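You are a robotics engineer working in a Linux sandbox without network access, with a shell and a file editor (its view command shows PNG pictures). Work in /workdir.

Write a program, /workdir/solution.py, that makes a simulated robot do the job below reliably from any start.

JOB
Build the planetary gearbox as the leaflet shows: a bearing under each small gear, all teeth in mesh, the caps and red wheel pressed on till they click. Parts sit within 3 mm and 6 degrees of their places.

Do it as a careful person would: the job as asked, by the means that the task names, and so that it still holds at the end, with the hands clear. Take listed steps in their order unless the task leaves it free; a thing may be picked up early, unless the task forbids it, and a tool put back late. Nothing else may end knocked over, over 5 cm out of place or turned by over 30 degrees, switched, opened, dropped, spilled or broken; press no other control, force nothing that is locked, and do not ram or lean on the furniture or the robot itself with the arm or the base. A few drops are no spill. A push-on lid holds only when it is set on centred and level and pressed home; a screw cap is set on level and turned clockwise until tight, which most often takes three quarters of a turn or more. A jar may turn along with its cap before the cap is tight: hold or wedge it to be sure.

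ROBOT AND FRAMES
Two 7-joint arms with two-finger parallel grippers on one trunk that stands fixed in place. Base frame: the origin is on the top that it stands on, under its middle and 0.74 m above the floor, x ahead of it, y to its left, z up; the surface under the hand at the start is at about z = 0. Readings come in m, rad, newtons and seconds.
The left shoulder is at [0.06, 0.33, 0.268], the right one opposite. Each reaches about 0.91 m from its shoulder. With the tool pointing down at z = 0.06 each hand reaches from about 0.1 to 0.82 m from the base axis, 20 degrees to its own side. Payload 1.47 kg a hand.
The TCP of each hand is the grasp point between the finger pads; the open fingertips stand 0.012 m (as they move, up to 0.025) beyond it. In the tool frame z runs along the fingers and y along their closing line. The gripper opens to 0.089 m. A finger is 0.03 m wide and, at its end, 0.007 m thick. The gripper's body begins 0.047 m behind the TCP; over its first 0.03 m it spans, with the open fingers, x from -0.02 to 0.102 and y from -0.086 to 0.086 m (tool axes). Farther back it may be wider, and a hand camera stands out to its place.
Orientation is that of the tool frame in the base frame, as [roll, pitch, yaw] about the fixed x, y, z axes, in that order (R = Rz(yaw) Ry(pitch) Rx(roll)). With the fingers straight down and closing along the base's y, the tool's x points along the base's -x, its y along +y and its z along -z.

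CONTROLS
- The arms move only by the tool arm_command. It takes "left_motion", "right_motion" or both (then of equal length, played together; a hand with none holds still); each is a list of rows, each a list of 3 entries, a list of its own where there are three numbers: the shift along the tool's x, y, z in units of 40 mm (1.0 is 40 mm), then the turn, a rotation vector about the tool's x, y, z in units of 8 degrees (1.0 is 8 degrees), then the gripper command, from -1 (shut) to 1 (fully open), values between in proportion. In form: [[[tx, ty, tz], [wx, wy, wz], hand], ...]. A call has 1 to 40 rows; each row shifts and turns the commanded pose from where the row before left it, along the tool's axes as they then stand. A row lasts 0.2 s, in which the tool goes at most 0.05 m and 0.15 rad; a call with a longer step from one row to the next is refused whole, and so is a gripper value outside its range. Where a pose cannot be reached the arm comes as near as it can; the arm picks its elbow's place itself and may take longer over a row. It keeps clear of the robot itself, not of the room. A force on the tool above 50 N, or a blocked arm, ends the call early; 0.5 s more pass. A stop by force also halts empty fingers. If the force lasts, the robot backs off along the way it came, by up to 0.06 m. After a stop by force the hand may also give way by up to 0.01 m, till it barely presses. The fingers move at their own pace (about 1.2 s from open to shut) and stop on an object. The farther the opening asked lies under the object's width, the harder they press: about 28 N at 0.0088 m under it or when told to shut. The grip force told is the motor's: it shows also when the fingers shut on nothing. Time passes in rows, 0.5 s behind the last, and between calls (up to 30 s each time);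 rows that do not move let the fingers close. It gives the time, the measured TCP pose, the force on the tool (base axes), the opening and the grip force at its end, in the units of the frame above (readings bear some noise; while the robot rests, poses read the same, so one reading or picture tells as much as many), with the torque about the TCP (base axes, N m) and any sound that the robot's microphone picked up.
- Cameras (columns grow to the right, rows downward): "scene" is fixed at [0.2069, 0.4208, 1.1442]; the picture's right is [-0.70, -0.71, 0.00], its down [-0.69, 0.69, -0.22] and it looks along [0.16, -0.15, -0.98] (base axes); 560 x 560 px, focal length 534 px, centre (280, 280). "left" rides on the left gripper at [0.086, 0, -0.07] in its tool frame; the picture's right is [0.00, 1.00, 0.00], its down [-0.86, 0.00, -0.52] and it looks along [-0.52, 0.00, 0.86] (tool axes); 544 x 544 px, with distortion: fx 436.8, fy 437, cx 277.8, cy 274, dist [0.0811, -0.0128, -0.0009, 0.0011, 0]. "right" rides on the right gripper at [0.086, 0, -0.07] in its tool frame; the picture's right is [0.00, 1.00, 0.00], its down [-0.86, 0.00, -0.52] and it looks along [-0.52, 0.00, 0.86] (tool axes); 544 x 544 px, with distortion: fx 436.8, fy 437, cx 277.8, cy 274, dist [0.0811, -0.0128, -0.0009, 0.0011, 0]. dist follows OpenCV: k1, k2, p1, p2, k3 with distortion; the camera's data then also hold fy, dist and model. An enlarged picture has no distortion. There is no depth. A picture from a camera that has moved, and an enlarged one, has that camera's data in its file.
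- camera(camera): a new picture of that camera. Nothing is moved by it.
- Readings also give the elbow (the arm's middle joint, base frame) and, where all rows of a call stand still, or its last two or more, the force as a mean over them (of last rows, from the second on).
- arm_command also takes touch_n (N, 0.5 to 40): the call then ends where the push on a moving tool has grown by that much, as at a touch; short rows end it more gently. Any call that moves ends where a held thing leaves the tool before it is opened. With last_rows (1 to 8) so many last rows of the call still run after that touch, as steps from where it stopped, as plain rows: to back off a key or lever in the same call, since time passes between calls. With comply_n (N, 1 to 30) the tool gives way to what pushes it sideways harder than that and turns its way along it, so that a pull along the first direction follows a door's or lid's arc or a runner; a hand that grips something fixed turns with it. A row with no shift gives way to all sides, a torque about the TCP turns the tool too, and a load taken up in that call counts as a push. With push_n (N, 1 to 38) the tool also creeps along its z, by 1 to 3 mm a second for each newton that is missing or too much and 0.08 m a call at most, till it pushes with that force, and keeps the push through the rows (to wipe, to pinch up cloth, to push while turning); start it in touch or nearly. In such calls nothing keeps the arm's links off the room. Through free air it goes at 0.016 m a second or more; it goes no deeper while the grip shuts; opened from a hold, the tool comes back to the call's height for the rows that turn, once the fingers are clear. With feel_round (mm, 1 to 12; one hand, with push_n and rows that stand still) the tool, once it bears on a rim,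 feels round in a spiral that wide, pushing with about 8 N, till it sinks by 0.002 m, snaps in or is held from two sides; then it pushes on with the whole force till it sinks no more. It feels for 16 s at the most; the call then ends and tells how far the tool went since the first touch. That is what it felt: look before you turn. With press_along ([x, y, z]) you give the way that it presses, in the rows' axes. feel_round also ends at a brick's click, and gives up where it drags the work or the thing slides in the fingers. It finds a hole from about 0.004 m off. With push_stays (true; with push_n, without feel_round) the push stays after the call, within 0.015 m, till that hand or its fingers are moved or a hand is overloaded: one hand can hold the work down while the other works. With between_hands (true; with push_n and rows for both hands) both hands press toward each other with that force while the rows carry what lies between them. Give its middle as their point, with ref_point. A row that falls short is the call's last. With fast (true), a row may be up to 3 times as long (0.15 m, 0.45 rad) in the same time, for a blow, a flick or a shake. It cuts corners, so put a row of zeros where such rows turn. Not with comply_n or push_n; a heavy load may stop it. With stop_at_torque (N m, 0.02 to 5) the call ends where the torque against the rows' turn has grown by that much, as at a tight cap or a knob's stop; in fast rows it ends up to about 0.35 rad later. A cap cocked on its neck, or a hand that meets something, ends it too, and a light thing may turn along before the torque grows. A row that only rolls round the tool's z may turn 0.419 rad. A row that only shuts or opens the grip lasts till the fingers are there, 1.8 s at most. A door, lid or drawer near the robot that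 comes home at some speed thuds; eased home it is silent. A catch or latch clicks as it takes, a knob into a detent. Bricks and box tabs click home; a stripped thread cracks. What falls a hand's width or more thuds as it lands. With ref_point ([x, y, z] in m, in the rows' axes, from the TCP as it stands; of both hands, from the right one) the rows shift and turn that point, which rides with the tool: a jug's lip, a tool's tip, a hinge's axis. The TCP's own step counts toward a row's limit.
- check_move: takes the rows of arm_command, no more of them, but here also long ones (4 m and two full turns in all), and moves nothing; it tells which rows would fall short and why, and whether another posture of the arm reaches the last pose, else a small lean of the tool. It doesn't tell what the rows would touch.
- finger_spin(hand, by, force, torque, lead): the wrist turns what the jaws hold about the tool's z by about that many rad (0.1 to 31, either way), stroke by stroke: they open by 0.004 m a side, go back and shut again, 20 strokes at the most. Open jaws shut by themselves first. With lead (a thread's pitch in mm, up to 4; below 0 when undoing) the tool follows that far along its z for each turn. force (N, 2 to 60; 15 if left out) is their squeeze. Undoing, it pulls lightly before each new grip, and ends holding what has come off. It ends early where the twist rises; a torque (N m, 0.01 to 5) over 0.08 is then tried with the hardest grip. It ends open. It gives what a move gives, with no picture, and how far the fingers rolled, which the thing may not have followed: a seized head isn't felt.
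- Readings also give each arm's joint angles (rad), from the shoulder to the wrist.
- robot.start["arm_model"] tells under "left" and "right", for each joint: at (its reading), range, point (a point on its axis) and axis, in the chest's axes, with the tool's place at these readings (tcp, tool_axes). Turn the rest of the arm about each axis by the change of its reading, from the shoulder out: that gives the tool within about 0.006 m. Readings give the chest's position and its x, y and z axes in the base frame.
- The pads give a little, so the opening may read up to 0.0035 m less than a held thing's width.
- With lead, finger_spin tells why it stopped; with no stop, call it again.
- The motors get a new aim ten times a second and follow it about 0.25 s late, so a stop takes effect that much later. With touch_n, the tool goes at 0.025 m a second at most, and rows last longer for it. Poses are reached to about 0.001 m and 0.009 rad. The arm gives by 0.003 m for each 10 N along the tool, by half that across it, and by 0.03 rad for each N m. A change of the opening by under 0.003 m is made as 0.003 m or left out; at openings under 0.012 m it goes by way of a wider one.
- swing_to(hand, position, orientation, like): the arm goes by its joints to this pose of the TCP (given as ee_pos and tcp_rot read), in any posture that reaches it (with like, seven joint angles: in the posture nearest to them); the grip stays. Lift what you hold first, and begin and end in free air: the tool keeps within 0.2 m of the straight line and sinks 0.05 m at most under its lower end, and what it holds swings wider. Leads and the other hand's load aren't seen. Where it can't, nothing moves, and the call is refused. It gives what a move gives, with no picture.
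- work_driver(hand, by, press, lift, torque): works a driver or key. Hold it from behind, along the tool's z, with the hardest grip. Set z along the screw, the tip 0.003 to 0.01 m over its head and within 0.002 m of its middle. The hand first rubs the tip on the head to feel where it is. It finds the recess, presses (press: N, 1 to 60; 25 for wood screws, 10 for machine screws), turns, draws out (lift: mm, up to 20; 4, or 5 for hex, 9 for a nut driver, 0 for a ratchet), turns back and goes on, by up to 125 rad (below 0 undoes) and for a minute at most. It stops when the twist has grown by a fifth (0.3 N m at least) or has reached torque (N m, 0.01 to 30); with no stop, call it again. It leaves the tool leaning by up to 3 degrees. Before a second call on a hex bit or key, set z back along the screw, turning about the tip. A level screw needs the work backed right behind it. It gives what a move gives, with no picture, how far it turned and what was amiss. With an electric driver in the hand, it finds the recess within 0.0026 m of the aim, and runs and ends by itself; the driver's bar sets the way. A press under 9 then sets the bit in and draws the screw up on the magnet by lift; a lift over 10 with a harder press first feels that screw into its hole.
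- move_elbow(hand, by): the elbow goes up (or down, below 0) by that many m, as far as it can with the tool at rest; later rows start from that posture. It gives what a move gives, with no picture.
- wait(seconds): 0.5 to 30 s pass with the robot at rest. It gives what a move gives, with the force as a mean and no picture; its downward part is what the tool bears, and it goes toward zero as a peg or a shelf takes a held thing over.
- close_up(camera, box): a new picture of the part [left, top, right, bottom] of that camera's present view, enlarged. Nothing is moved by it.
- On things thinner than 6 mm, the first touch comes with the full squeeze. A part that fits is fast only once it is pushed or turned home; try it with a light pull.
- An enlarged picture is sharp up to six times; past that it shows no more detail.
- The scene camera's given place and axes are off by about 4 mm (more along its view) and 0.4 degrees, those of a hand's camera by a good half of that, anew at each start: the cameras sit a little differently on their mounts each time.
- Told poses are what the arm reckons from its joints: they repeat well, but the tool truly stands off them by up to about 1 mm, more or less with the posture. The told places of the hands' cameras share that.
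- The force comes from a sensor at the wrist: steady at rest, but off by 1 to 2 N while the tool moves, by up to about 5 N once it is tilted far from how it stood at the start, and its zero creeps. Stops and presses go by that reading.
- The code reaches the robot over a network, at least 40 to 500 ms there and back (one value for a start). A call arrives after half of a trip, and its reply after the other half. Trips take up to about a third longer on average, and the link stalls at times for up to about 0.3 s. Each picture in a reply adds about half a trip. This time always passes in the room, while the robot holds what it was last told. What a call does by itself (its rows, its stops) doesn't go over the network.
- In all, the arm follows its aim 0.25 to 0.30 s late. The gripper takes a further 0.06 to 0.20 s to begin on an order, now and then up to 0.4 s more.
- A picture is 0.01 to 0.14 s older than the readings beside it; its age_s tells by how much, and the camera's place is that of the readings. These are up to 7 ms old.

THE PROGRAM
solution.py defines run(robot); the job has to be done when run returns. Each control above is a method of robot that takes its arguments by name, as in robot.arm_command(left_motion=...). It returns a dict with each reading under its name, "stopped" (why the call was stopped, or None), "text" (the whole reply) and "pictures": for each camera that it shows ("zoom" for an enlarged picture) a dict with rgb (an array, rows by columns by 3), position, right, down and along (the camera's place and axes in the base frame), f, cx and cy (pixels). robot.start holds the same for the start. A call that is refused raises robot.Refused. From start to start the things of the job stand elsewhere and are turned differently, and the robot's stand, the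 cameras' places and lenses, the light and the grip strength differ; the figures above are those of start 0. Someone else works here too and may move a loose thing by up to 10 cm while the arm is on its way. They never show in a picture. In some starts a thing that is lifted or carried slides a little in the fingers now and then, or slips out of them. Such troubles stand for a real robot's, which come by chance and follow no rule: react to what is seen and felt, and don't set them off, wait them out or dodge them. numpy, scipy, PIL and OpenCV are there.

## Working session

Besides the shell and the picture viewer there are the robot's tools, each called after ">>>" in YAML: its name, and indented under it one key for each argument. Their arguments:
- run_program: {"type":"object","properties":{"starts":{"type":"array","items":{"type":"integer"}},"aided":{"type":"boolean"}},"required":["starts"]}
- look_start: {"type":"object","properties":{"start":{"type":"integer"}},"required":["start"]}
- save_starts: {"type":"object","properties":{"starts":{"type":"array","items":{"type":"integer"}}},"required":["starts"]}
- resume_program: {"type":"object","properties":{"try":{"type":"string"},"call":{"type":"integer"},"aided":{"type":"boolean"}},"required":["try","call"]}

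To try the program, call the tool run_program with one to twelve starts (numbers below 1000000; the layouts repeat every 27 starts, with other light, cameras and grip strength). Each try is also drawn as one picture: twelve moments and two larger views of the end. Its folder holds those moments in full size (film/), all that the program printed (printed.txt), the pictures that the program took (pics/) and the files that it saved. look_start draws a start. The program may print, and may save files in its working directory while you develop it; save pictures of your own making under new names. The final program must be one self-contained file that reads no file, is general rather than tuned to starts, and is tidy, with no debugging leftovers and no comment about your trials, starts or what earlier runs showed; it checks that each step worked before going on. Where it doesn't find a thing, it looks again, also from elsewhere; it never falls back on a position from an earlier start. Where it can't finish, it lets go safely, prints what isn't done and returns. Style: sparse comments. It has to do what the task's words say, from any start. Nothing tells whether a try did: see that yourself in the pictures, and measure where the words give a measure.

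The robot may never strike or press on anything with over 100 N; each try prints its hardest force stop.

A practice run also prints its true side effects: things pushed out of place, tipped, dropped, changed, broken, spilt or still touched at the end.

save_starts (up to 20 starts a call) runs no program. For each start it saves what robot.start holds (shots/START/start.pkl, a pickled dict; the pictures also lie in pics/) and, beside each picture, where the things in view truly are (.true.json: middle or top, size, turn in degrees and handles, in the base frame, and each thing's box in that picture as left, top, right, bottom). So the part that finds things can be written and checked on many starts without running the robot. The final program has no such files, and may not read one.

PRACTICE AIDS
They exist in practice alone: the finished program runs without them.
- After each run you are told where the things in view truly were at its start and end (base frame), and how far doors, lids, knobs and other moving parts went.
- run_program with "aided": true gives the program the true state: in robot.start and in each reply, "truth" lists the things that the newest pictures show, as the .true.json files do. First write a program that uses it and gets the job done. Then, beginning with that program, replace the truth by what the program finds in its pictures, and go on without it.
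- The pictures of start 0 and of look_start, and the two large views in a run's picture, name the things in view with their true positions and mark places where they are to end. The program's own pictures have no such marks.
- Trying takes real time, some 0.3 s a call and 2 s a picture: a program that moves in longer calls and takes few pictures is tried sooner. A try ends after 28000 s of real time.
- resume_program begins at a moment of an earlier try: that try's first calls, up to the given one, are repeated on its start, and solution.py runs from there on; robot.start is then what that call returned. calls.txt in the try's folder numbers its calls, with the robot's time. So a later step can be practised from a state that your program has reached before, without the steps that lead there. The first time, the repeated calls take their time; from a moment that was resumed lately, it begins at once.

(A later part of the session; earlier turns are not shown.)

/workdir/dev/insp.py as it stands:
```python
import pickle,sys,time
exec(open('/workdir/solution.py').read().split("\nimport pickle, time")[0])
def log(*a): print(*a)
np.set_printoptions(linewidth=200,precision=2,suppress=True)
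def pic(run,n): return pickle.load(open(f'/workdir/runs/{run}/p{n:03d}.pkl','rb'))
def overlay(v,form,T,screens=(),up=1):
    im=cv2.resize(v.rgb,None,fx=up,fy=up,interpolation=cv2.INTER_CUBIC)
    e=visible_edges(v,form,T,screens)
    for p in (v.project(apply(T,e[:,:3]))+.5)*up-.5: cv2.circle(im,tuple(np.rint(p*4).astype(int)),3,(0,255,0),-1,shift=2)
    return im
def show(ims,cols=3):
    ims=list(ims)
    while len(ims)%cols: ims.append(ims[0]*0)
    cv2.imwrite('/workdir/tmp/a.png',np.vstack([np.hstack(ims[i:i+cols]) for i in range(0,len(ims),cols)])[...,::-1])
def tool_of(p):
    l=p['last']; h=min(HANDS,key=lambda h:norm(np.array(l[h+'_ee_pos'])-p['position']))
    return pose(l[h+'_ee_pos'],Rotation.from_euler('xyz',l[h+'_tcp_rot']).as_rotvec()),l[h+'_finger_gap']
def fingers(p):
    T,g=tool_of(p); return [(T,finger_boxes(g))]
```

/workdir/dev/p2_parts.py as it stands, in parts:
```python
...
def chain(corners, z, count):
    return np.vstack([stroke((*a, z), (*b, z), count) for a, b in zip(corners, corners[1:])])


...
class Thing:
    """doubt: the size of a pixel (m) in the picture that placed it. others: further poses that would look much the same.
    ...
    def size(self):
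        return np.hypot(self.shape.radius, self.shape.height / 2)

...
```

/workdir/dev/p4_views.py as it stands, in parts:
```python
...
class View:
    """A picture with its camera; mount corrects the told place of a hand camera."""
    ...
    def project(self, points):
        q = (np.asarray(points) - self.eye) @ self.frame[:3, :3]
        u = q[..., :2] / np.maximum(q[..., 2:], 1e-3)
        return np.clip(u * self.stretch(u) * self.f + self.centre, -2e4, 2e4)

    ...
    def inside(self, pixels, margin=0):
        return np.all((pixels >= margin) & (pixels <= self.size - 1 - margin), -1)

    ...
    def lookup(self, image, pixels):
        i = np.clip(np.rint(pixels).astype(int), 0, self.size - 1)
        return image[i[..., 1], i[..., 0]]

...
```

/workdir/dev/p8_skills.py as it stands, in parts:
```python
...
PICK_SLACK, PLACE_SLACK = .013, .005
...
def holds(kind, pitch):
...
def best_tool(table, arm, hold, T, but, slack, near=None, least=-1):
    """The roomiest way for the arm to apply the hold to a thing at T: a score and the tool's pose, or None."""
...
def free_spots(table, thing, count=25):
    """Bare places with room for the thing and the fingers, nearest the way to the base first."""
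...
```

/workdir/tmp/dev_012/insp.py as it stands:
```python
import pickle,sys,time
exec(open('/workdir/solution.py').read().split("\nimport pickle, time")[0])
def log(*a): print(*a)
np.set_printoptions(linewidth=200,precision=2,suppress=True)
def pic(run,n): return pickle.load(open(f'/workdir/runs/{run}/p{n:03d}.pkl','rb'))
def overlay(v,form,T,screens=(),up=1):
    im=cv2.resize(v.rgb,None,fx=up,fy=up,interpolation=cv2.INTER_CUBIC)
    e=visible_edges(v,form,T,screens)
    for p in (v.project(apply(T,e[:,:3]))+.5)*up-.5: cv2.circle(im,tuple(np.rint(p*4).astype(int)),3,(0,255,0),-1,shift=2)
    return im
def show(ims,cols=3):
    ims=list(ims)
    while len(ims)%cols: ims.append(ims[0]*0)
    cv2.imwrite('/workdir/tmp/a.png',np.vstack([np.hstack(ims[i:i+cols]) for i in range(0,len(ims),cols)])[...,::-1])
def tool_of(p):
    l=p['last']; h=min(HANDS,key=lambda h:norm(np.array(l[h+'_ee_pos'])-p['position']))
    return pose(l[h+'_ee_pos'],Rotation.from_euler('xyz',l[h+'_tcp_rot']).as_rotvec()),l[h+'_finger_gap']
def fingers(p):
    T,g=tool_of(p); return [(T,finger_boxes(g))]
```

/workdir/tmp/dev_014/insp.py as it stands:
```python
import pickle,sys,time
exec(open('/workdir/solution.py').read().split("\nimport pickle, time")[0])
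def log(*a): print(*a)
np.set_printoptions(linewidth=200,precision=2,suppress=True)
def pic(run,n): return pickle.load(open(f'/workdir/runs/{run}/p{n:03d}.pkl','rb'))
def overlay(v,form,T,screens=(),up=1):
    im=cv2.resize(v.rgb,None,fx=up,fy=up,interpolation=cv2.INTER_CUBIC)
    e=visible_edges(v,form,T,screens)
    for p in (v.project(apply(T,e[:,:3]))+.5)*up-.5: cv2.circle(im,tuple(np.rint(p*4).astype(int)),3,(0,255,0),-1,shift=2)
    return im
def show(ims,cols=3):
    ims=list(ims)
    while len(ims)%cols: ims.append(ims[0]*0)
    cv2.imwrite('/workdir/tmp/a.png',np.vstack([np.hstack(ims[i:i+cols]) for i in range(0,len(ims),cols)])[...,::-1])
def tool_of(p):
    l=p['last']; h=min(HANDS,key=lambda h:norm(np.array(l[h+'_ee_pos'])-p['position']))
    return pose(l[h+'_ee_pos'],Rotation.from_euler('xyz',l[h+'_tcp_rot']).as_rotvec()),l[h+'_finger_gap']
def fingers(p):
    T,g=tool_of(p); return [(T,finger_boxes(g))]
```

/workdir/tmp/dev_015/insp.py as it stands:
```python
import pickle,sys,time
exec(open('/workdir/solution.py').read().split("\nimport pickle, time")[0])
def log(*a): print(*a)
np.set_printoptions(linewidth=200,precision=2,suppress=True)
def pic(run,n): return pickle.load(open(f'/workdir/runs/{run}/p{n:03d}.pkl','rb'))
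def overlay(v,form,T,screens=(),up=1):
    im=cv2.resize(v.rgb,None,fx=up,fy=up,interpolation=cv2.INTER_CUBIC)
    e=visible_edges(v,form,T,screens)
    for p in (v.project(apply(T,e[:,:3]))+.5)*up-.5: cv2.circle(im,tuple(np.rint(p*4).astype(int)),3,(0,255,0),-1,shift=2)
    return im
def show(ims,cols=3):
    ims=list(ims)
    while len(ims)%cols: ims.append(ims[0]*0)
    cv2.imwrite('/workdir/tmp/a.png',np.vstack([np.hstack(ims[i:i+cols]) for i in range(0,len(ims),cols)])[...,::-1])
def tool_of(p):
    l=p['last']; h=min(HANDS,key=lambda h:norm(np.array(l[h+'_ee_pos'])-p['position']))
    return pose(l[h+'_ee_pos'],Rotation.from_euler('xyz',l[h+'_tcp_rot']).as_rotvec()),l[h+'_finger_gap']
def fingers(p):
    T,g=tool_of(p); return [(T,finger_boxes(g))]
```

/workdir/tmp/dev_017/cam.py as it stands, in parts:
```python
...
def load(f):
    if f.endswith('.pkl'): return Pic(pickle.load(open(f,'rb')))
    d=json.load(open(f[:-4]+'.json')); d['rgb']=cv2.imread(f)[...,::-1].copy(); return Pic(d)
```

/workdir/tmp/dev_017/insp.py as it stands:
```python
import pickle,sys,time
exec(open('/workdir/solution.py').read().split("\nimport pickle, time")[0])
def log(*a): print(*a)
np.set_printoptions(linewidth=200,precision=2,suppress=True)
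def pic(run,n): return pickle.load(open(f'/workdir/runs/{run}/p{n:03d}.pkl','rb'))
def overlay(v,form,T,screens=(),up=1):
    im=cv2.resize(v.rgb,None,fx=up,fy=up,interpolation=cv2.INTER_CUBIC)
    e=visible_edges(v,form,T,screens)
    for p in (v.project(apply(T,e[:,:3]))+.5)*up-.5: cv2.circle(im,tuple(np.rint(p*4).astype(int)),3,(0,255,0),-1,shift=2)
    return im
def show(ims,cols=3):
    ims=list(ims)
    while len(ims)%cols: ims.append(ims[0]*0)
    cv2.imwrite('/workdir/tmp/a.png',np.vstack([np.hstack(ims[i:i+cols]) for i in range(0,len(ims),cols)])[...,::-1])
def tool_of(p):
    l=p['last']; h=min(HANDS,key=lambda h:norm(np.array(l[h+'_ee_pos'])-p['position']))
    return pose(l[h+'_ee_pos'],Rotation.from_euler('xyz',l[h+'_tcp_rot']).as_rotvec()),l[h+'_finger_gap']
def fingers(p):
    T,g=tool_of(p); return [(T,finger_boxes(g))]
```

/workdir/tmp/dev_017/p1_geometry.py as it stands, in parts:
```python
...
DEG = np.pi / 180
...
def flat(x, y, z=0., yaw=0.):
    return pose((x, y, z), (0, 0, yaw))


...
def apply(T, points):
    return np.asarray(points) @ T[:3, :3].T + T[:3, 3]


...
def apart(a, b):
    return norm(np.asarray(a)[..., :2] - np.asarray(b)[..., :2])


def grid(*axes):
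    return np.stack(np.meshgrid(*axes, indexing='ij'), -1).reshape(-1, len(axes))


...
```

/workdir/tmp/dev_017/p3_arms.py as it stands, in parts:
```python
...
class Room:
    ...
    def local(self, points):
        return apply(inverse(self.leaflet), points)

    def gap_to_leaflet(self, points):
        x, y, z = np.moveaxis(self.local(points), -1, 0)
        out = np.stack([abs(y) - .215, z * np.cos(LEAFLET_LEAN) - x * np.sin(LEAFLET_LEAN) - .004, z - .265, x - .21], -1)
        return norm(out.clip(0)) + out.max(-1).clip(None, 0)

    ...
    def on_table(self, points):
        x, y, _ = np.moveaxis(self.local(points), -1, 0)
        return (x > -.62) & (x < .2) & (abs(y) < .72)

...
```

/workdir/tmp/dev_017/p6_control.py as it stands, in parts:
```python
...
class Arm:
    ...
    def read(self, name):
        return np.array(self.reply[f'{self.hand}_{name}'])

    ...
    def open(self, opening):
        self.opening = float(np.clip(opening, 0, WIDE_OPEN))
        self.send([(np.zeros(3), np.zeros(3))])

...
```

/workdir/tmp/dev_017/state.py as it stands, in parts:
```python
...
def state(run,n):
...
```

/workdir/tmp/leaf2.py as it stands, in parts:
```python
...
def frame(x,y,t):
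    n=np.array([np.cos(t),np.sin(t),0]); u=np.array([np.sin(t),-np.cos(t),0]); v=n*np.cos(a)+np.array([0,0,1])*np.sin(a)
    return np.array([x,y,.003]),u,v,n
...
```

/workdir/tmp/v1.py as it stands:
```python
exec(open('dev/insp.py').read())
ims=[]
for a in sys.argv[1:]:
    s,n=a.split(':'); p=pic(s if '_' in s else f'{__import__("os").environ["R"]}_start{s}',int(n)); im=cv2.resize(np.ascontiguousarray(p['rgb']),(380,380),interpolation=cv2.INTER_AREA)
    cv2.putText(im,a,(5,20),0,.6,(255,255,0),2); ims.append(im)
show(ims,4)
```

```bash
cd /workdir; for s in 136 143 158; do echo == $s; tac runs/019_start$s/log.txt | sed '/INJECT/q' | tac | grep -v -- "----" | cut -c1-150 | head -30; done
```

```text
== 136
[238 460s p73] INJECT early planet [397.76,578.31,120.00]
[240 463s p73] TROUBLE the planet has slipped out
[240 463s p73] LOST planet [430.50,580.30,120.00]
[245 471s p76] measured planet [403.80,644.27,12.80] axis 144.63 lean 179.81 n 22 q 0.93
[245 471s p76] plan left [103.60,648.92,12.40] True pitch 15.00 lean 0.00
[249 506s p78] measured planet [104.66,649.06,12.54] axis -162.70 lean 0.04 n 1 q 0.92
[252 513s p78] closed 22.70 [-0.40,0.44,-0.21] [-0.20,-0.20,0.30]
[257 522s p79] in hand [-0.57,-0.65,0.20] [-0.08,-0.62,-0.17] ray 0.54 q 0.84
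[259 528s p79] set down -0.02 drop -0.00 lean 0.00
[262 533s p79] plan right [74.15,132.50,12.40] False pitch 0.00 lean 0.00
[271 548s p81] measured planet [73.62,132.31,12.20] axis -68.76 lean 0.06 n 1 q 0.95
[274 555s p81] closed 22.70 [-0.13,-0.08,0.55] [-0.30,0.20,0.00]
[280 568s p82] base [-0.62,1.27,0.02] [0.36,-0.19,1.04] z -0.03 q 0.88
[280 568s p82] in hand [-1.07,-0.11,0.42] [-0.06,-0.38,-0.04] ray 1.02 q 0.81
[282 572s p83] in hand [-0.87,-0.11,0.23] [-0.12,-0.37,-0.14] ray 0.75 q 0.91
[283 576s p83] lowered 4.45 [0.27,0.02,-4.45] [-0.55,0.15,0.30]
[284 578s p83]   again -0.65 [-0.06,-0.25,0.65] [0.94,2.23,-6.40]
[287 582s p84] seated [0.03,0.31,-0.19] [-0.03,-0.13,0.27] q 0.94
[288 582s p85] plan left [403.84,644.11,12.44] True pitch 38.00 lean 179.81
[294 593s p87] measured planet [403.94,643.78,12.60] axis 146.99 lean 179.87 n 1 q 0.93
[297 603s p87] closed 40.30 [-0.16,0.33,0.74] [1.30,-0.40,0.20]
[300 611s p88] in hand [0.82,-0.52,-0.88] [0.42,0.03,0.41] ray -1.20 q 0.84
[302 618s p88] set down 0.33 drop 0.00 lean 85.91
[307 628s p89] plan left [371.55,410.20,12.40] False pitch 0.00 lean 0.00
[311 632s p91] measured planet [371.93,416.84,12.76] axis 61.22 lean 179.89 n 16 q 0.96
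[311 632s p91] TROUBLE the planet lies otherwise than it seemed
[311 632s p91] plan left [371.77,416.83,12.42] True pitch 38.00 lean 179.89
[315 665s p93] measured planet [371.46,416.72,12.90] axis 122.39 lean 179.83 n 1 q 0.95
[318 674s p93] closed 40.60 [0.32,0.37,0.21] [1.70,-0.40,0.50]
[321 682s p94] in hand [1.08,-0.24,-1.14] [-0.19,-0.33,-0.16] ray -1.57 q 0.85
== 143
[284 550s p85] INJECT early planet [833.96,-233.19,120.00]
[286 553s p85] TROUBLE the planet has slipped out
[286 553s p85] LOST planet [817.00,-190.40,120.20]
[295 570s p90] measured planet [811.84,-246.88,17.45] axis -116.13 lean 116.19 n 29 q 0.72
[295 570s p90] TROUBLE there is no way to bring the planet to its place
[336 682s p107] measured planet [817.53,-242.36,12.81] axis 166.43 lean 179.86 n 22 q 0.94
[336 682s p107] TROUBLE there is no way to bring the planet to its place
[384 813s p126] measured planet [817.62,-242.46,12.96] axis 133.29 lean 179.87 n 10 q 0.94
[384 813s p126] TROUBLE there is no way to bring the planet to its place
[416 895s p137] measured planet [817.65,-242.15,12.79] axis 158.23 lean 179.91 n 21 q 0.94
[416 895s p137] TROUBLE there is no way to bring the planet to its place
[464 1028s p156] measured planet [815.29,-236.72,31.92] axis 60.37 lean 64.78 n 29 q 0.71
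[464 1028s p156] TROUBLE there is no way to bring the planet to its place
[481 1096s p163] measured planet [817.49,-242.30,12.63] axis 158.35 lean 179.94 n 18 q 0.93
[481 1096s p163] TROUBLE there is no way to bring the planet to its place
[508 1176s p174] measured planet [817.39,-242.46,12.88] axis -156.14 lean 179.84 n 19 q 0.95
[508 1176s p174] TROUBLE there is no way to bring the planet to its place
[519 1224s p179] measured planet [817.64,-242.49,12.73] axis -153.71 lean 179.86 n 21 q 0.95
[519 1224s p179] TROUBLE there is no way to bring the planet to its place
[564 1338s p197] measured planet [819.19,-231.57,22.83] axis 58.06 lean 65.42 n 29 q 0.70
[564 1338s p197] TROUBLE there is no way to bring the planet to its place
[598 1439s p209] measured planet [817.33,-242.19,12.65] axis 146.77 lean 179.79 n 22 q 0.95
[598 1439s p209] TROUBLE there is no way to bring the planet to its place
[598 1439s p209] TROUBLE final there is no way to bring the planet to its place
[598 1439s p209] end 2509
== 158
[176 315s p59] INJECT early planet [736.24,175.28,120.00]
[178 317s p59] TROUBLE the planet has slipped out
[178 317s p59] LOST planet [732.80,197.00,119.70]
[183 322s p62] measured planet [739.40,204.03,12.97] axis 48.53 lean 179.96 n 19 q 0.95
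[183 322s p62] plan left [739.62,204.08,12.41] True pitch 38.00 lean 179.96
[187 360s p64] measured planet [739.23,203.05,13.50] axis 98.46 lean 179.92 n 1 q 0.94
[190 368s p64] closed 40.90 [-0.85,0.46,0.52] [1.20,-1.40,0.10]
[191 371s p64] REFUSED left [-0.04,0.69,-0.01,1.50,0.83,0.94,1.34] [-0.22,0.19,0.00,2.36,1.29,1.03,-2.44] [0.36,0.14,-0.01,1.59,0.01,1.41,1.20]
[194 377s p65] in hand [1.88,-0.66,-2.13] [0.03,-0.02,0.58] ray -2.84 q 0.84
[196 384s p65] set down 0.49 drop 0.74 lean 85.95
[201 393s p66] plan left [552.08,155.12,12.40] False pitch 0.00 lean 0.00
[205 396s p68] measured planet [556.43,154.00,12.83] axis -29.41 lean 179.75 n 24 q 0.96
[205 396s p68] TROUBLE the planet lies otherwise than it seemed
[205 396s p68] plan left [556.42,154.19,12.45] True pitch 38.00 lean 179.75
[210 432s p70] measured planet [556.40,155.05,13.15] axis 34.11 lean 179.94 n 1 q 0.94
[213 441s p70] closed 40.30 [0.25,0.75,0.36] [-0.60,-0.20,-1.10]
[217 450s p71] in hand [0.73,-0.19,-1.48] [-0.09,0.15,-0.21] ray -1.59 q 0.84
[219 457s p71] set down 0.56 drop 1.16 lean 85.67
[224 466s p72] plan left [529.16,206.93,12.40] False pitch 0.00 lean 0.00
[228 470s p74] measured planet [532.77,210.92,12.88] axis 11.89 lean 179.82 n 24 q 0.93
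[228 470s p74] TROUBLE the planet lies otherwise than it seemed
[228 470s p74] plan left [532.58,211.02,12.44] True pitch 38.00 lean 179.82
[232 504s p76] measured planet [532.12,211.24,13.36] axis 34.34 lean 179.84 n 1 q 0.95
[235 512s p76] closed 40.90 [-0.15,-0.30,0.61] [1.10,0.60,-0.10]
[238 520s p77] in hand [1.59,0.46,-2.01] [-0.25,-0.12,-0.13] ray -2.56 q 0.84
[240 527s p77] set down 0.39 drop 1.30 lean 85.99
[245 535s p78] plan left [452.40,224.17,12.40] False pitch 0.00 lean 0.00
[249 538s p80] measured planet [456.95,224.83,12.65] axis -11.73 lean 179.82 n 12 q 0.94
[249 538s p80] TROUBLE the planet lies otherwise than it seemed
[249 538s p80] plan left [456.86,224.88,12.44] True pitch 38.00 lean 179.82
```

```bash
cd /workdir; export OMP_NUM_THREADS=1 OPENBLAS_NUM_THREADS=1; R=019 python tmp/v1.py 158:62 158:64 158:65 158:66 158:67 158:68 134:182 134:185 143:90 143:107 143:156 134:187; python - <<'EOF'
import pickle
for s,n,k in ((158,62,'planet'),(158,65,'planet'),(158,66,'planet'),(158,68,'planet'),(134,185,'wheel'),(143,90,'planet')):
    p=pickle.load(open(f'/workdir/runs/019_start{s}/p{n:03d}.pkl','rb'))
    print(s,n,[{a:b for a,b in t.items() if a in('centre','tilt','yaw','middle','size')} for t in p['truth'] if k in str(t.get('name',t))])
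EOF
```

```text
158 62 [{'centre': [0.375, 0.134, 0.027], 'size': [0.041, 0.041, 0.025], 'yaw': -124.0, 'tilt': 0}, {'centre': [0.739, 0.204, 0.013], 'size': [0.041, 0.041, 0.025], 'yaw': 137.0, 'tilt': 180}, {'centre': [0.355, 0.075, 0.027], 'size': [0.041, 0.041, 0.025], 'yaw': -65.0, 'tilt': 0}]
158 65 [{'centre': [0.375, 0.134, 0.027], 'size': [0.041, 0.041, 0.025], 'yaw': -124.0, 'tilt': 0}, {'centre': [0.521, 0.239, 0.116], 'size': [0.041, 0.041, 0.025], 'yaw': 25.0, 'tilt': 86}, {'centre': [0.355, 0.075, 0.027], 'size': [0.041, 0.041, 0.025], 'yaw': -65.0, 'tilt': 0}]
158 66 [{'centre': [0.375, 0.134, 0.027], 'size': [0.041, 0.041, 0.025], 'yaw': -124.0, 'tilt': 0}, {'centre': [0.556, 0.154, 0.013], 'size': [0.041, 0.041, 0.025], 'yaw': -48.0, 'tilt': 180}, {'centre': [0.355, 0.075, 0.027], 'size': [0.041, 0.041, 0.025], 'yaw': -65.0, 'tilt': 0}]
158 68 [{'centre': [0.375, 0.134, 0.027], 'size': [0.041, 0.041, 0.025], 'yaw': -124.0, 'tilt': 0}, {'centre': [0.556, 0.154, 0.013], 'size': [0.041, 0.041, 0.025], 'yaw': -48.0, 'tilt': 180}, {'centre': [0.355, 0.075, 0.027], 'size': [0.041, 0.041, 0.025], 'yaw': -65.0, 'tilt': 0}]
134 185 []
143 90 [{'centre': [0.537, 0.088, 0.027], 'size': [0.041, 0.041, 0.025], 'yaw': 144.0, 'tilt': 0}, {'centre': [0.559, 0.147, 0.027], 'size': [0.041, 0.041, 0.025], 'yaw': 84.0, 'tilt': 0}, {'centre': [0.817, -0.243, 0.013], 'size': [0.041, 0.041, 0.025], 'yaw': -114.0, 'tilt': 180}]
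```

View /workdir/tmp/a.png

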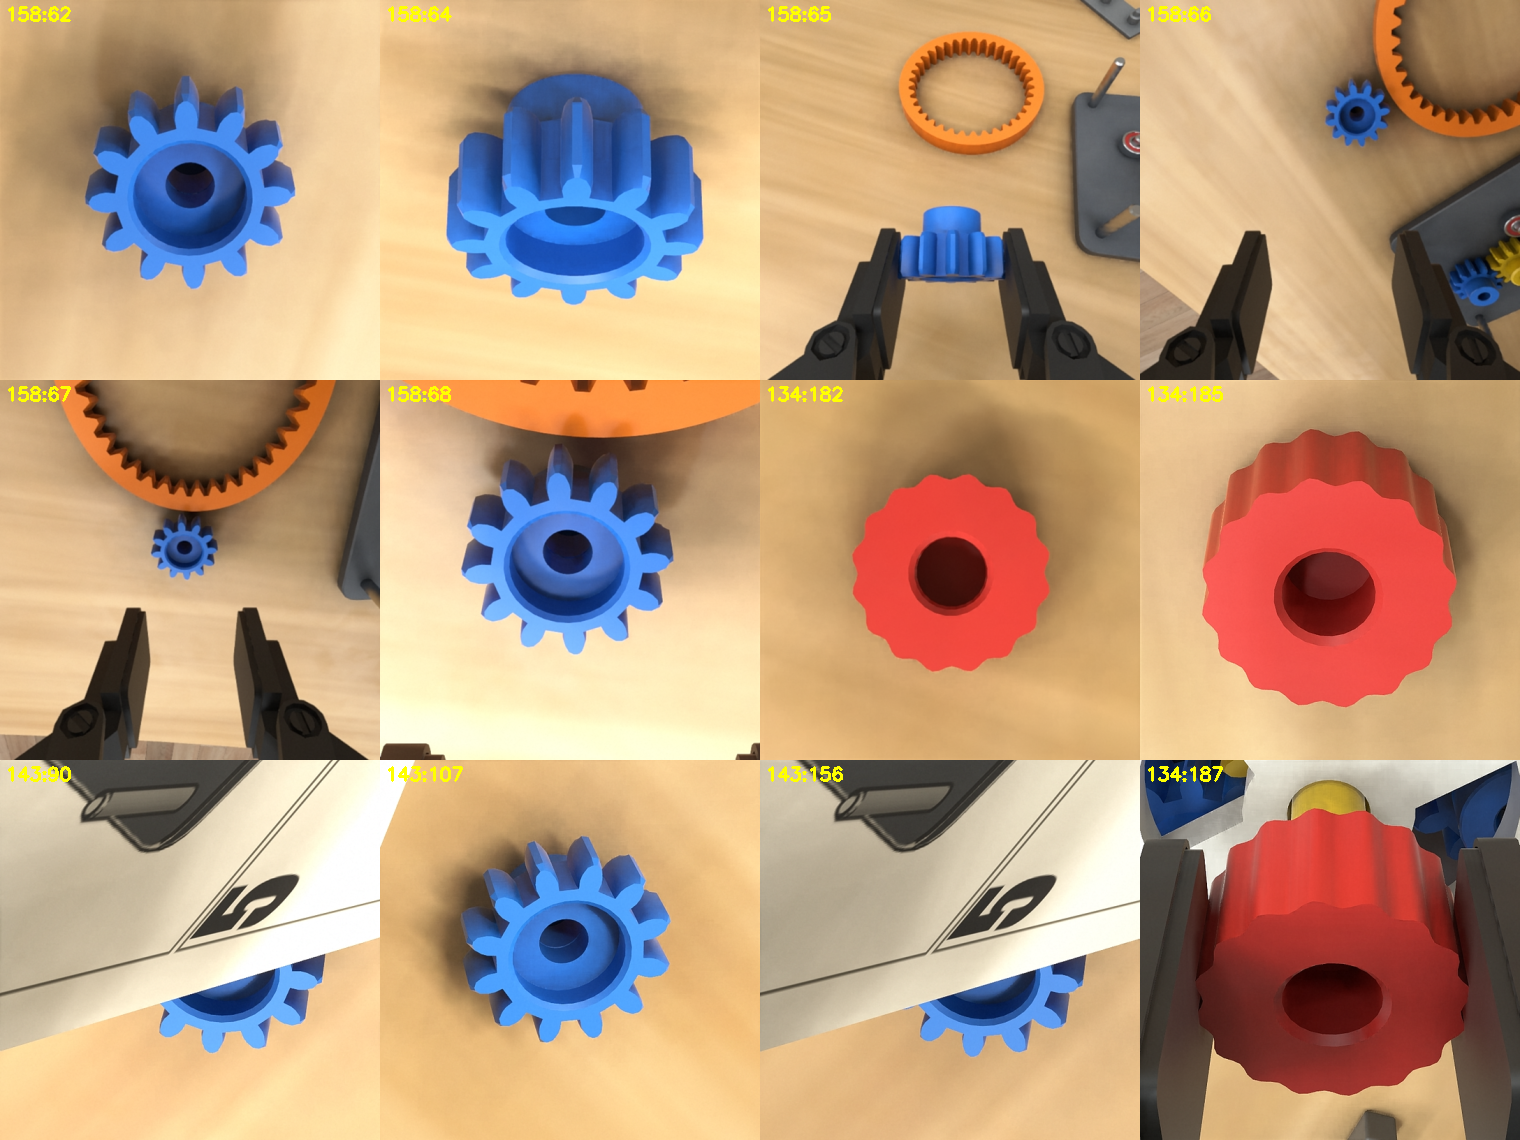

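```bash
cd /workdir; export OMP_NUM_THREADS=1 OPENBLAS_NUM_THREADS=1; sed -n '/^class Room/,$p' dev/p3_arms.py; ls runs/019_start134/t*.pkl runs/019_start133/t*.pkl runs/019_start143/t*.pkl | tr '\n' ' '; cat > tmp/t42.py <<'EOF'
exec(open('dev/state.py').read())
T=state('019_start133',330); p=np.array([.731,.686,.014]); print('local',T.room.local(p[None]),'on table',T.room.on_table(p[None]), 'leaflet gap',T.room.gap_to_leaflet(p[None]),'r',apart(p,T.arms[0].chain.shoulder))
T=state('019_start143',336); th=[t for t in T.loose if t.kind=='planet'][0]; p=th.middle; print('local',T.room.local(p[None]),'leaflet gap',T.room.gap_to_leaflet(p[None]),'r',apart(p,T.arms[1].chain.shoulder))
T=state('019_start134',754); w=Thing('wheel',flat(.306,.2,0,0)); sp=free_spots(T,w,100); print(len(sp),T.bare.sum()); 
h=holds('wheel',0)[0]; h.step=90*DEG
for s in sp[:40]:
    f=[best_tool(T,a,h,flat(*s,0),None,PICK_SLACK) for a in T.arms]; print(s[:2],[x and round(x[0],2) for x in f])
EOF
python tmp/t42.py
```

```text
class Room:
    """What stands fixed. The leaflet's frame has x toward the wall behind it, which bears a shelf, and y to its left."""

    def __init__(self, leaflet, chains):
        self.leaflet, self.chains = leaflet, chains
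        self.drums = np.vstack([MAST] + [c.column() for c in chains.values()])

    def local(self, points):
        return apply(inverse(self.leaflet), points)

    def gap_to_leaflet(self, points):
        x, y, z = np.moveaxis(self.local(points), -1, 0)
        out = np.stack([abs(y) - .215, z * np.cos(LEAFLET_LEAN) - x * np.sin(LEAFLET_LEAN) - .004, z - .265, x - .21], -1)
        return norm(out.clip(0)) + out.max(-1).clip(None, 0)

    def gap(self, hand, links, gripper):
        links = links[:, 1:]
        balls = np.concatenate([links, gripper], 1)
        x, y, z = np.moveaxis(self.local(balls[..., :3]), -1, 0)
        walls = np.min([.27 - .12 * abs(y) - x, 1.02 - abs(y), np.maximum(-.05 - x, .74 - z)], 0)
        fixed = np.minimum(self.gap_to_leaflet(balls[..., :3]), walls) - balls[..., 3]
        others = np.vstack([MAST] + [c.column() for h, c in self.chains.items() if h != hand])
        robot = np.min([gap_to_drums(links[:, :-4], others), gap_to_drums(balls[:, links.shape[1] - 4:], self.drums),
                        gap_to_balls(balls, POLE)], 0)
        return np.min([fixed.min(1), robot + .003, (links[..., 2] - links[..., 3]).min(1)], 0)

    def on_table(self, points):
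        x, y, _ = np.moveaxis(self.local(points), -1, 0)
        return (x > -.62) & (x < .2) & (abs(y) < .72)

    def in_sight(self, eye, points, balls):
        """Which points no leaflet, column, mast or link (balls) hides from the eye."""
        balls = np.vstack([balls, POLE])
        way = eye - points
        share = np.clip(((balls[:, :3] - points[:, None]) * way[:, None]).sum(-1) / (way * way).sum(-1)[:, None], 0, 1)
        free = (norm(points[:, None] + share[..., None] * way[:, None] - balls[:, :3]) > balls[:, 3]).all(1)
        steps = np.minimum(np.arange(0, .28, .02)[:, None, None] / way[:, 2:], 1)
        free &= (self.gap_to_leaflet(points + steps * way) > .006).all(0)
        return free & ~behind_drums(points + MM * UP, eye, self.drums)
runs/019_start133/t174.pkl runs/019_start133/t330.pkl runs/019_start133/t409.pkl runs/019_start133/t485.pkl runs/019_start133/t560.pkl runs/019_start133/t636.pkl runs/019_start133/t92.pkl runs/019_start134/t140.pkl runs/019_start134/t162.pkl runs/019_start134/t194.pkl runs/019_start134/t207.pkl runs/019_start134/t211.pkl runs/019_start134/t295.pkl runs/019_start134/t436.pkl runs/019_start134/t497.pkl runs/019_start134/t518.pkl runs/019_start134/t527.pkl runs/019_start134/t534.pkl runs/019_start134/t661.pkl runs/019_start134/t662.pkl runs/019_start134/t663.pkl runs/019_start134/t664.pkl runs/019_start134/t665.pkl runs/019_start134/t672.pkl runs/019_start134/t676.pkl runs/019_start134/t677.pkl runs/019_start134/t691.pkl runs/019_start134/t705.pkl runs/019_start134/t741.pkl runs/019_start134/t747.pkl runs/019_start134/t753.pkl runs/019_start134/t754.pkl runs/019_start134/t90.pkl runs/019_start143/t101.pkl runs/019_start143/t164.pkl runs/019_start143/t199.pkl runs/019_start143/t286.pkl runs/019_start143/t295.pkl runs/019_start143/t336.pkl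 runs/019_start143/t384.pkl runs/019_start143/t416.pkl runs/019_start143/t464.pkl runs/019_start143/t481.pkl runs/019_start143/t508.pkl runs/019_start143/t519.pkl runs/019_start143/t564.pkl runs/019_start143/t598.pkl local [[-0.29  0.73  0.01]] on table [False] leaflet gap [0.57] r 0.7593664793760652Traceback (most recent call last):
  File "/workdir/tmp/t42.py", line 3, in <module>
    T=state('019_start143',336); th=[t for t in T.loose if t.kind=='planet'][0]; p=th.middle; print('local',T.room.local(p[None]),'leaflet gap',T.room.gap_to_leaflet(p[None]),'r',apart(p,T.arms[1].chain.shoulder))
                                    ~~~~~~~~~~~~~~~~~~~~~~~~~~~~~~~~~~~~~~~~^^^
IndexError: list index out of range
```

```bash
cd /workdir; export OMP_NUM_THREADS=1 OPENBLAS_NUM_THREADS=1; cat > tmp/t43.py <<'EOF'
exec(open('dev/state.py').read())
ims=[]
for run in ('019_start133','019_start143','019_start140','019_start128','018_start121','019_start136'):
    s=pickle.load(open(sorted(glob.glob(f'runs/{run}/t*.pkl'))[-1],'rb')); L=s['leaflet']
    xs,ys=np.arange(.35,-.95,-.004),np.arange(1.1,-1.1,-.004)
    P=apply(L,grid(xs,ys,[0])); acc=np.zeros((len(P),3)); wsum=np.zeros(len(P))
    for f in sorted(glob.glob(f'runs/{run}/p*.pkl')):
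        p=pickle.load(open(f,'rb'))
        if p.get('dist') is None or p['position'][2]<.28: continue
        v=View(p); px=v.project(P); ok=v.inside(px)&(px[:,1]<.6*v.size[1])&((P-v.eye)@v.frame[:3,2]>.05)
        acc[ok]+=v.lookup(v.rgb,px[ok]); wsum[ok]+=1
    im=(acc/np.maximum(wsum,1)[:,None]).reshape(len(xs),len(ys),3).astype(np.uint8).copy()
    c=lambda x,y:(int((1.1-y)/.004),int((.35-x)/.004))
    cv2.rectangle(im,c(.2,.72),c(-.62,-.72),(255,0,255),1); ims.append(im)
show(ims,3)
EOF
python tmp/t43.py; sed -i 's/^T=state(.019_start143.,336).*/T=state("019_start143",336); p=np.array([.817,-.243,.013]); print("local",T.room.local(p[None]),"leaflet gap",T.room.gap_to_leaflet(p[None]),"r",apart(p,T.arms[1].chain.shoulder))/' tmp/t42.py; python tmp/t42.py | tail -32 | cut -c1-100
```

```text
[0.04 0.21] [None, None]
[0.46 0.42] [np.float64(1.99), None]
[0.23 0.46] [np.float64(1.98), None]
[0.33 0.47] [np.float64(1.99), None]
[0.15 0.44] [None, None]
[0.42 0.47] [np.float64(1.99), None]
[0.53 0.41] [np.float64(2.0), None]
[0.28 0.51] [np.float64(1.98), None]
[-0.01  0.17] [None, np.float64(1.12)]
[0.38 0.51] [np.float64(1.98), None]
[0.18 0.5 ] [None, None]
[0.5  0.46] [np.float64(1.99), None]
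[ 0.15 -0.1 ] [np.float64(1.99), None]
[0.58 0.4 ] [np.float64(2.0), None]
[0.32 0.55] [np.float64(1.98), None]
[0.22 0.54] [np.float64(1.98), None]
[0.46 0.51] [np.float64(1.99), None]
[0.65 0.27] [np.float64(1.95), None]
[ 0.24 -0.14] [np.float64(1.91), np.float64(1.9)]
[-0.05  0.21] [None, np.float64(0.87)]
[-0.04  0.11] [np.float64(1.51), None]
[ 0.19 -0.14] [np.float64(1.99), np.float64(1.57)]
[0.56 0.46] [np.float64(1.99), None]
[0.42 0.55] [np.float64(1.98), None]
[0.69 0.23] [np.float64(1.37), None]
[0.67 0.34] [np.float64(2.0), None]
[-0.08  0.16] [np.float64(1.97), None]
[0.37 0.59] [np.float64(1.98), None]
[0.64 0.4 ] [np.float64(2.0), None]
[ 0.28 -0.19] [np.float64(1.85), np.float64(1.83)]
[0.53 0.52] [np.float64(1.99), None]
[ 0.12 -0.15] [None, None]
```

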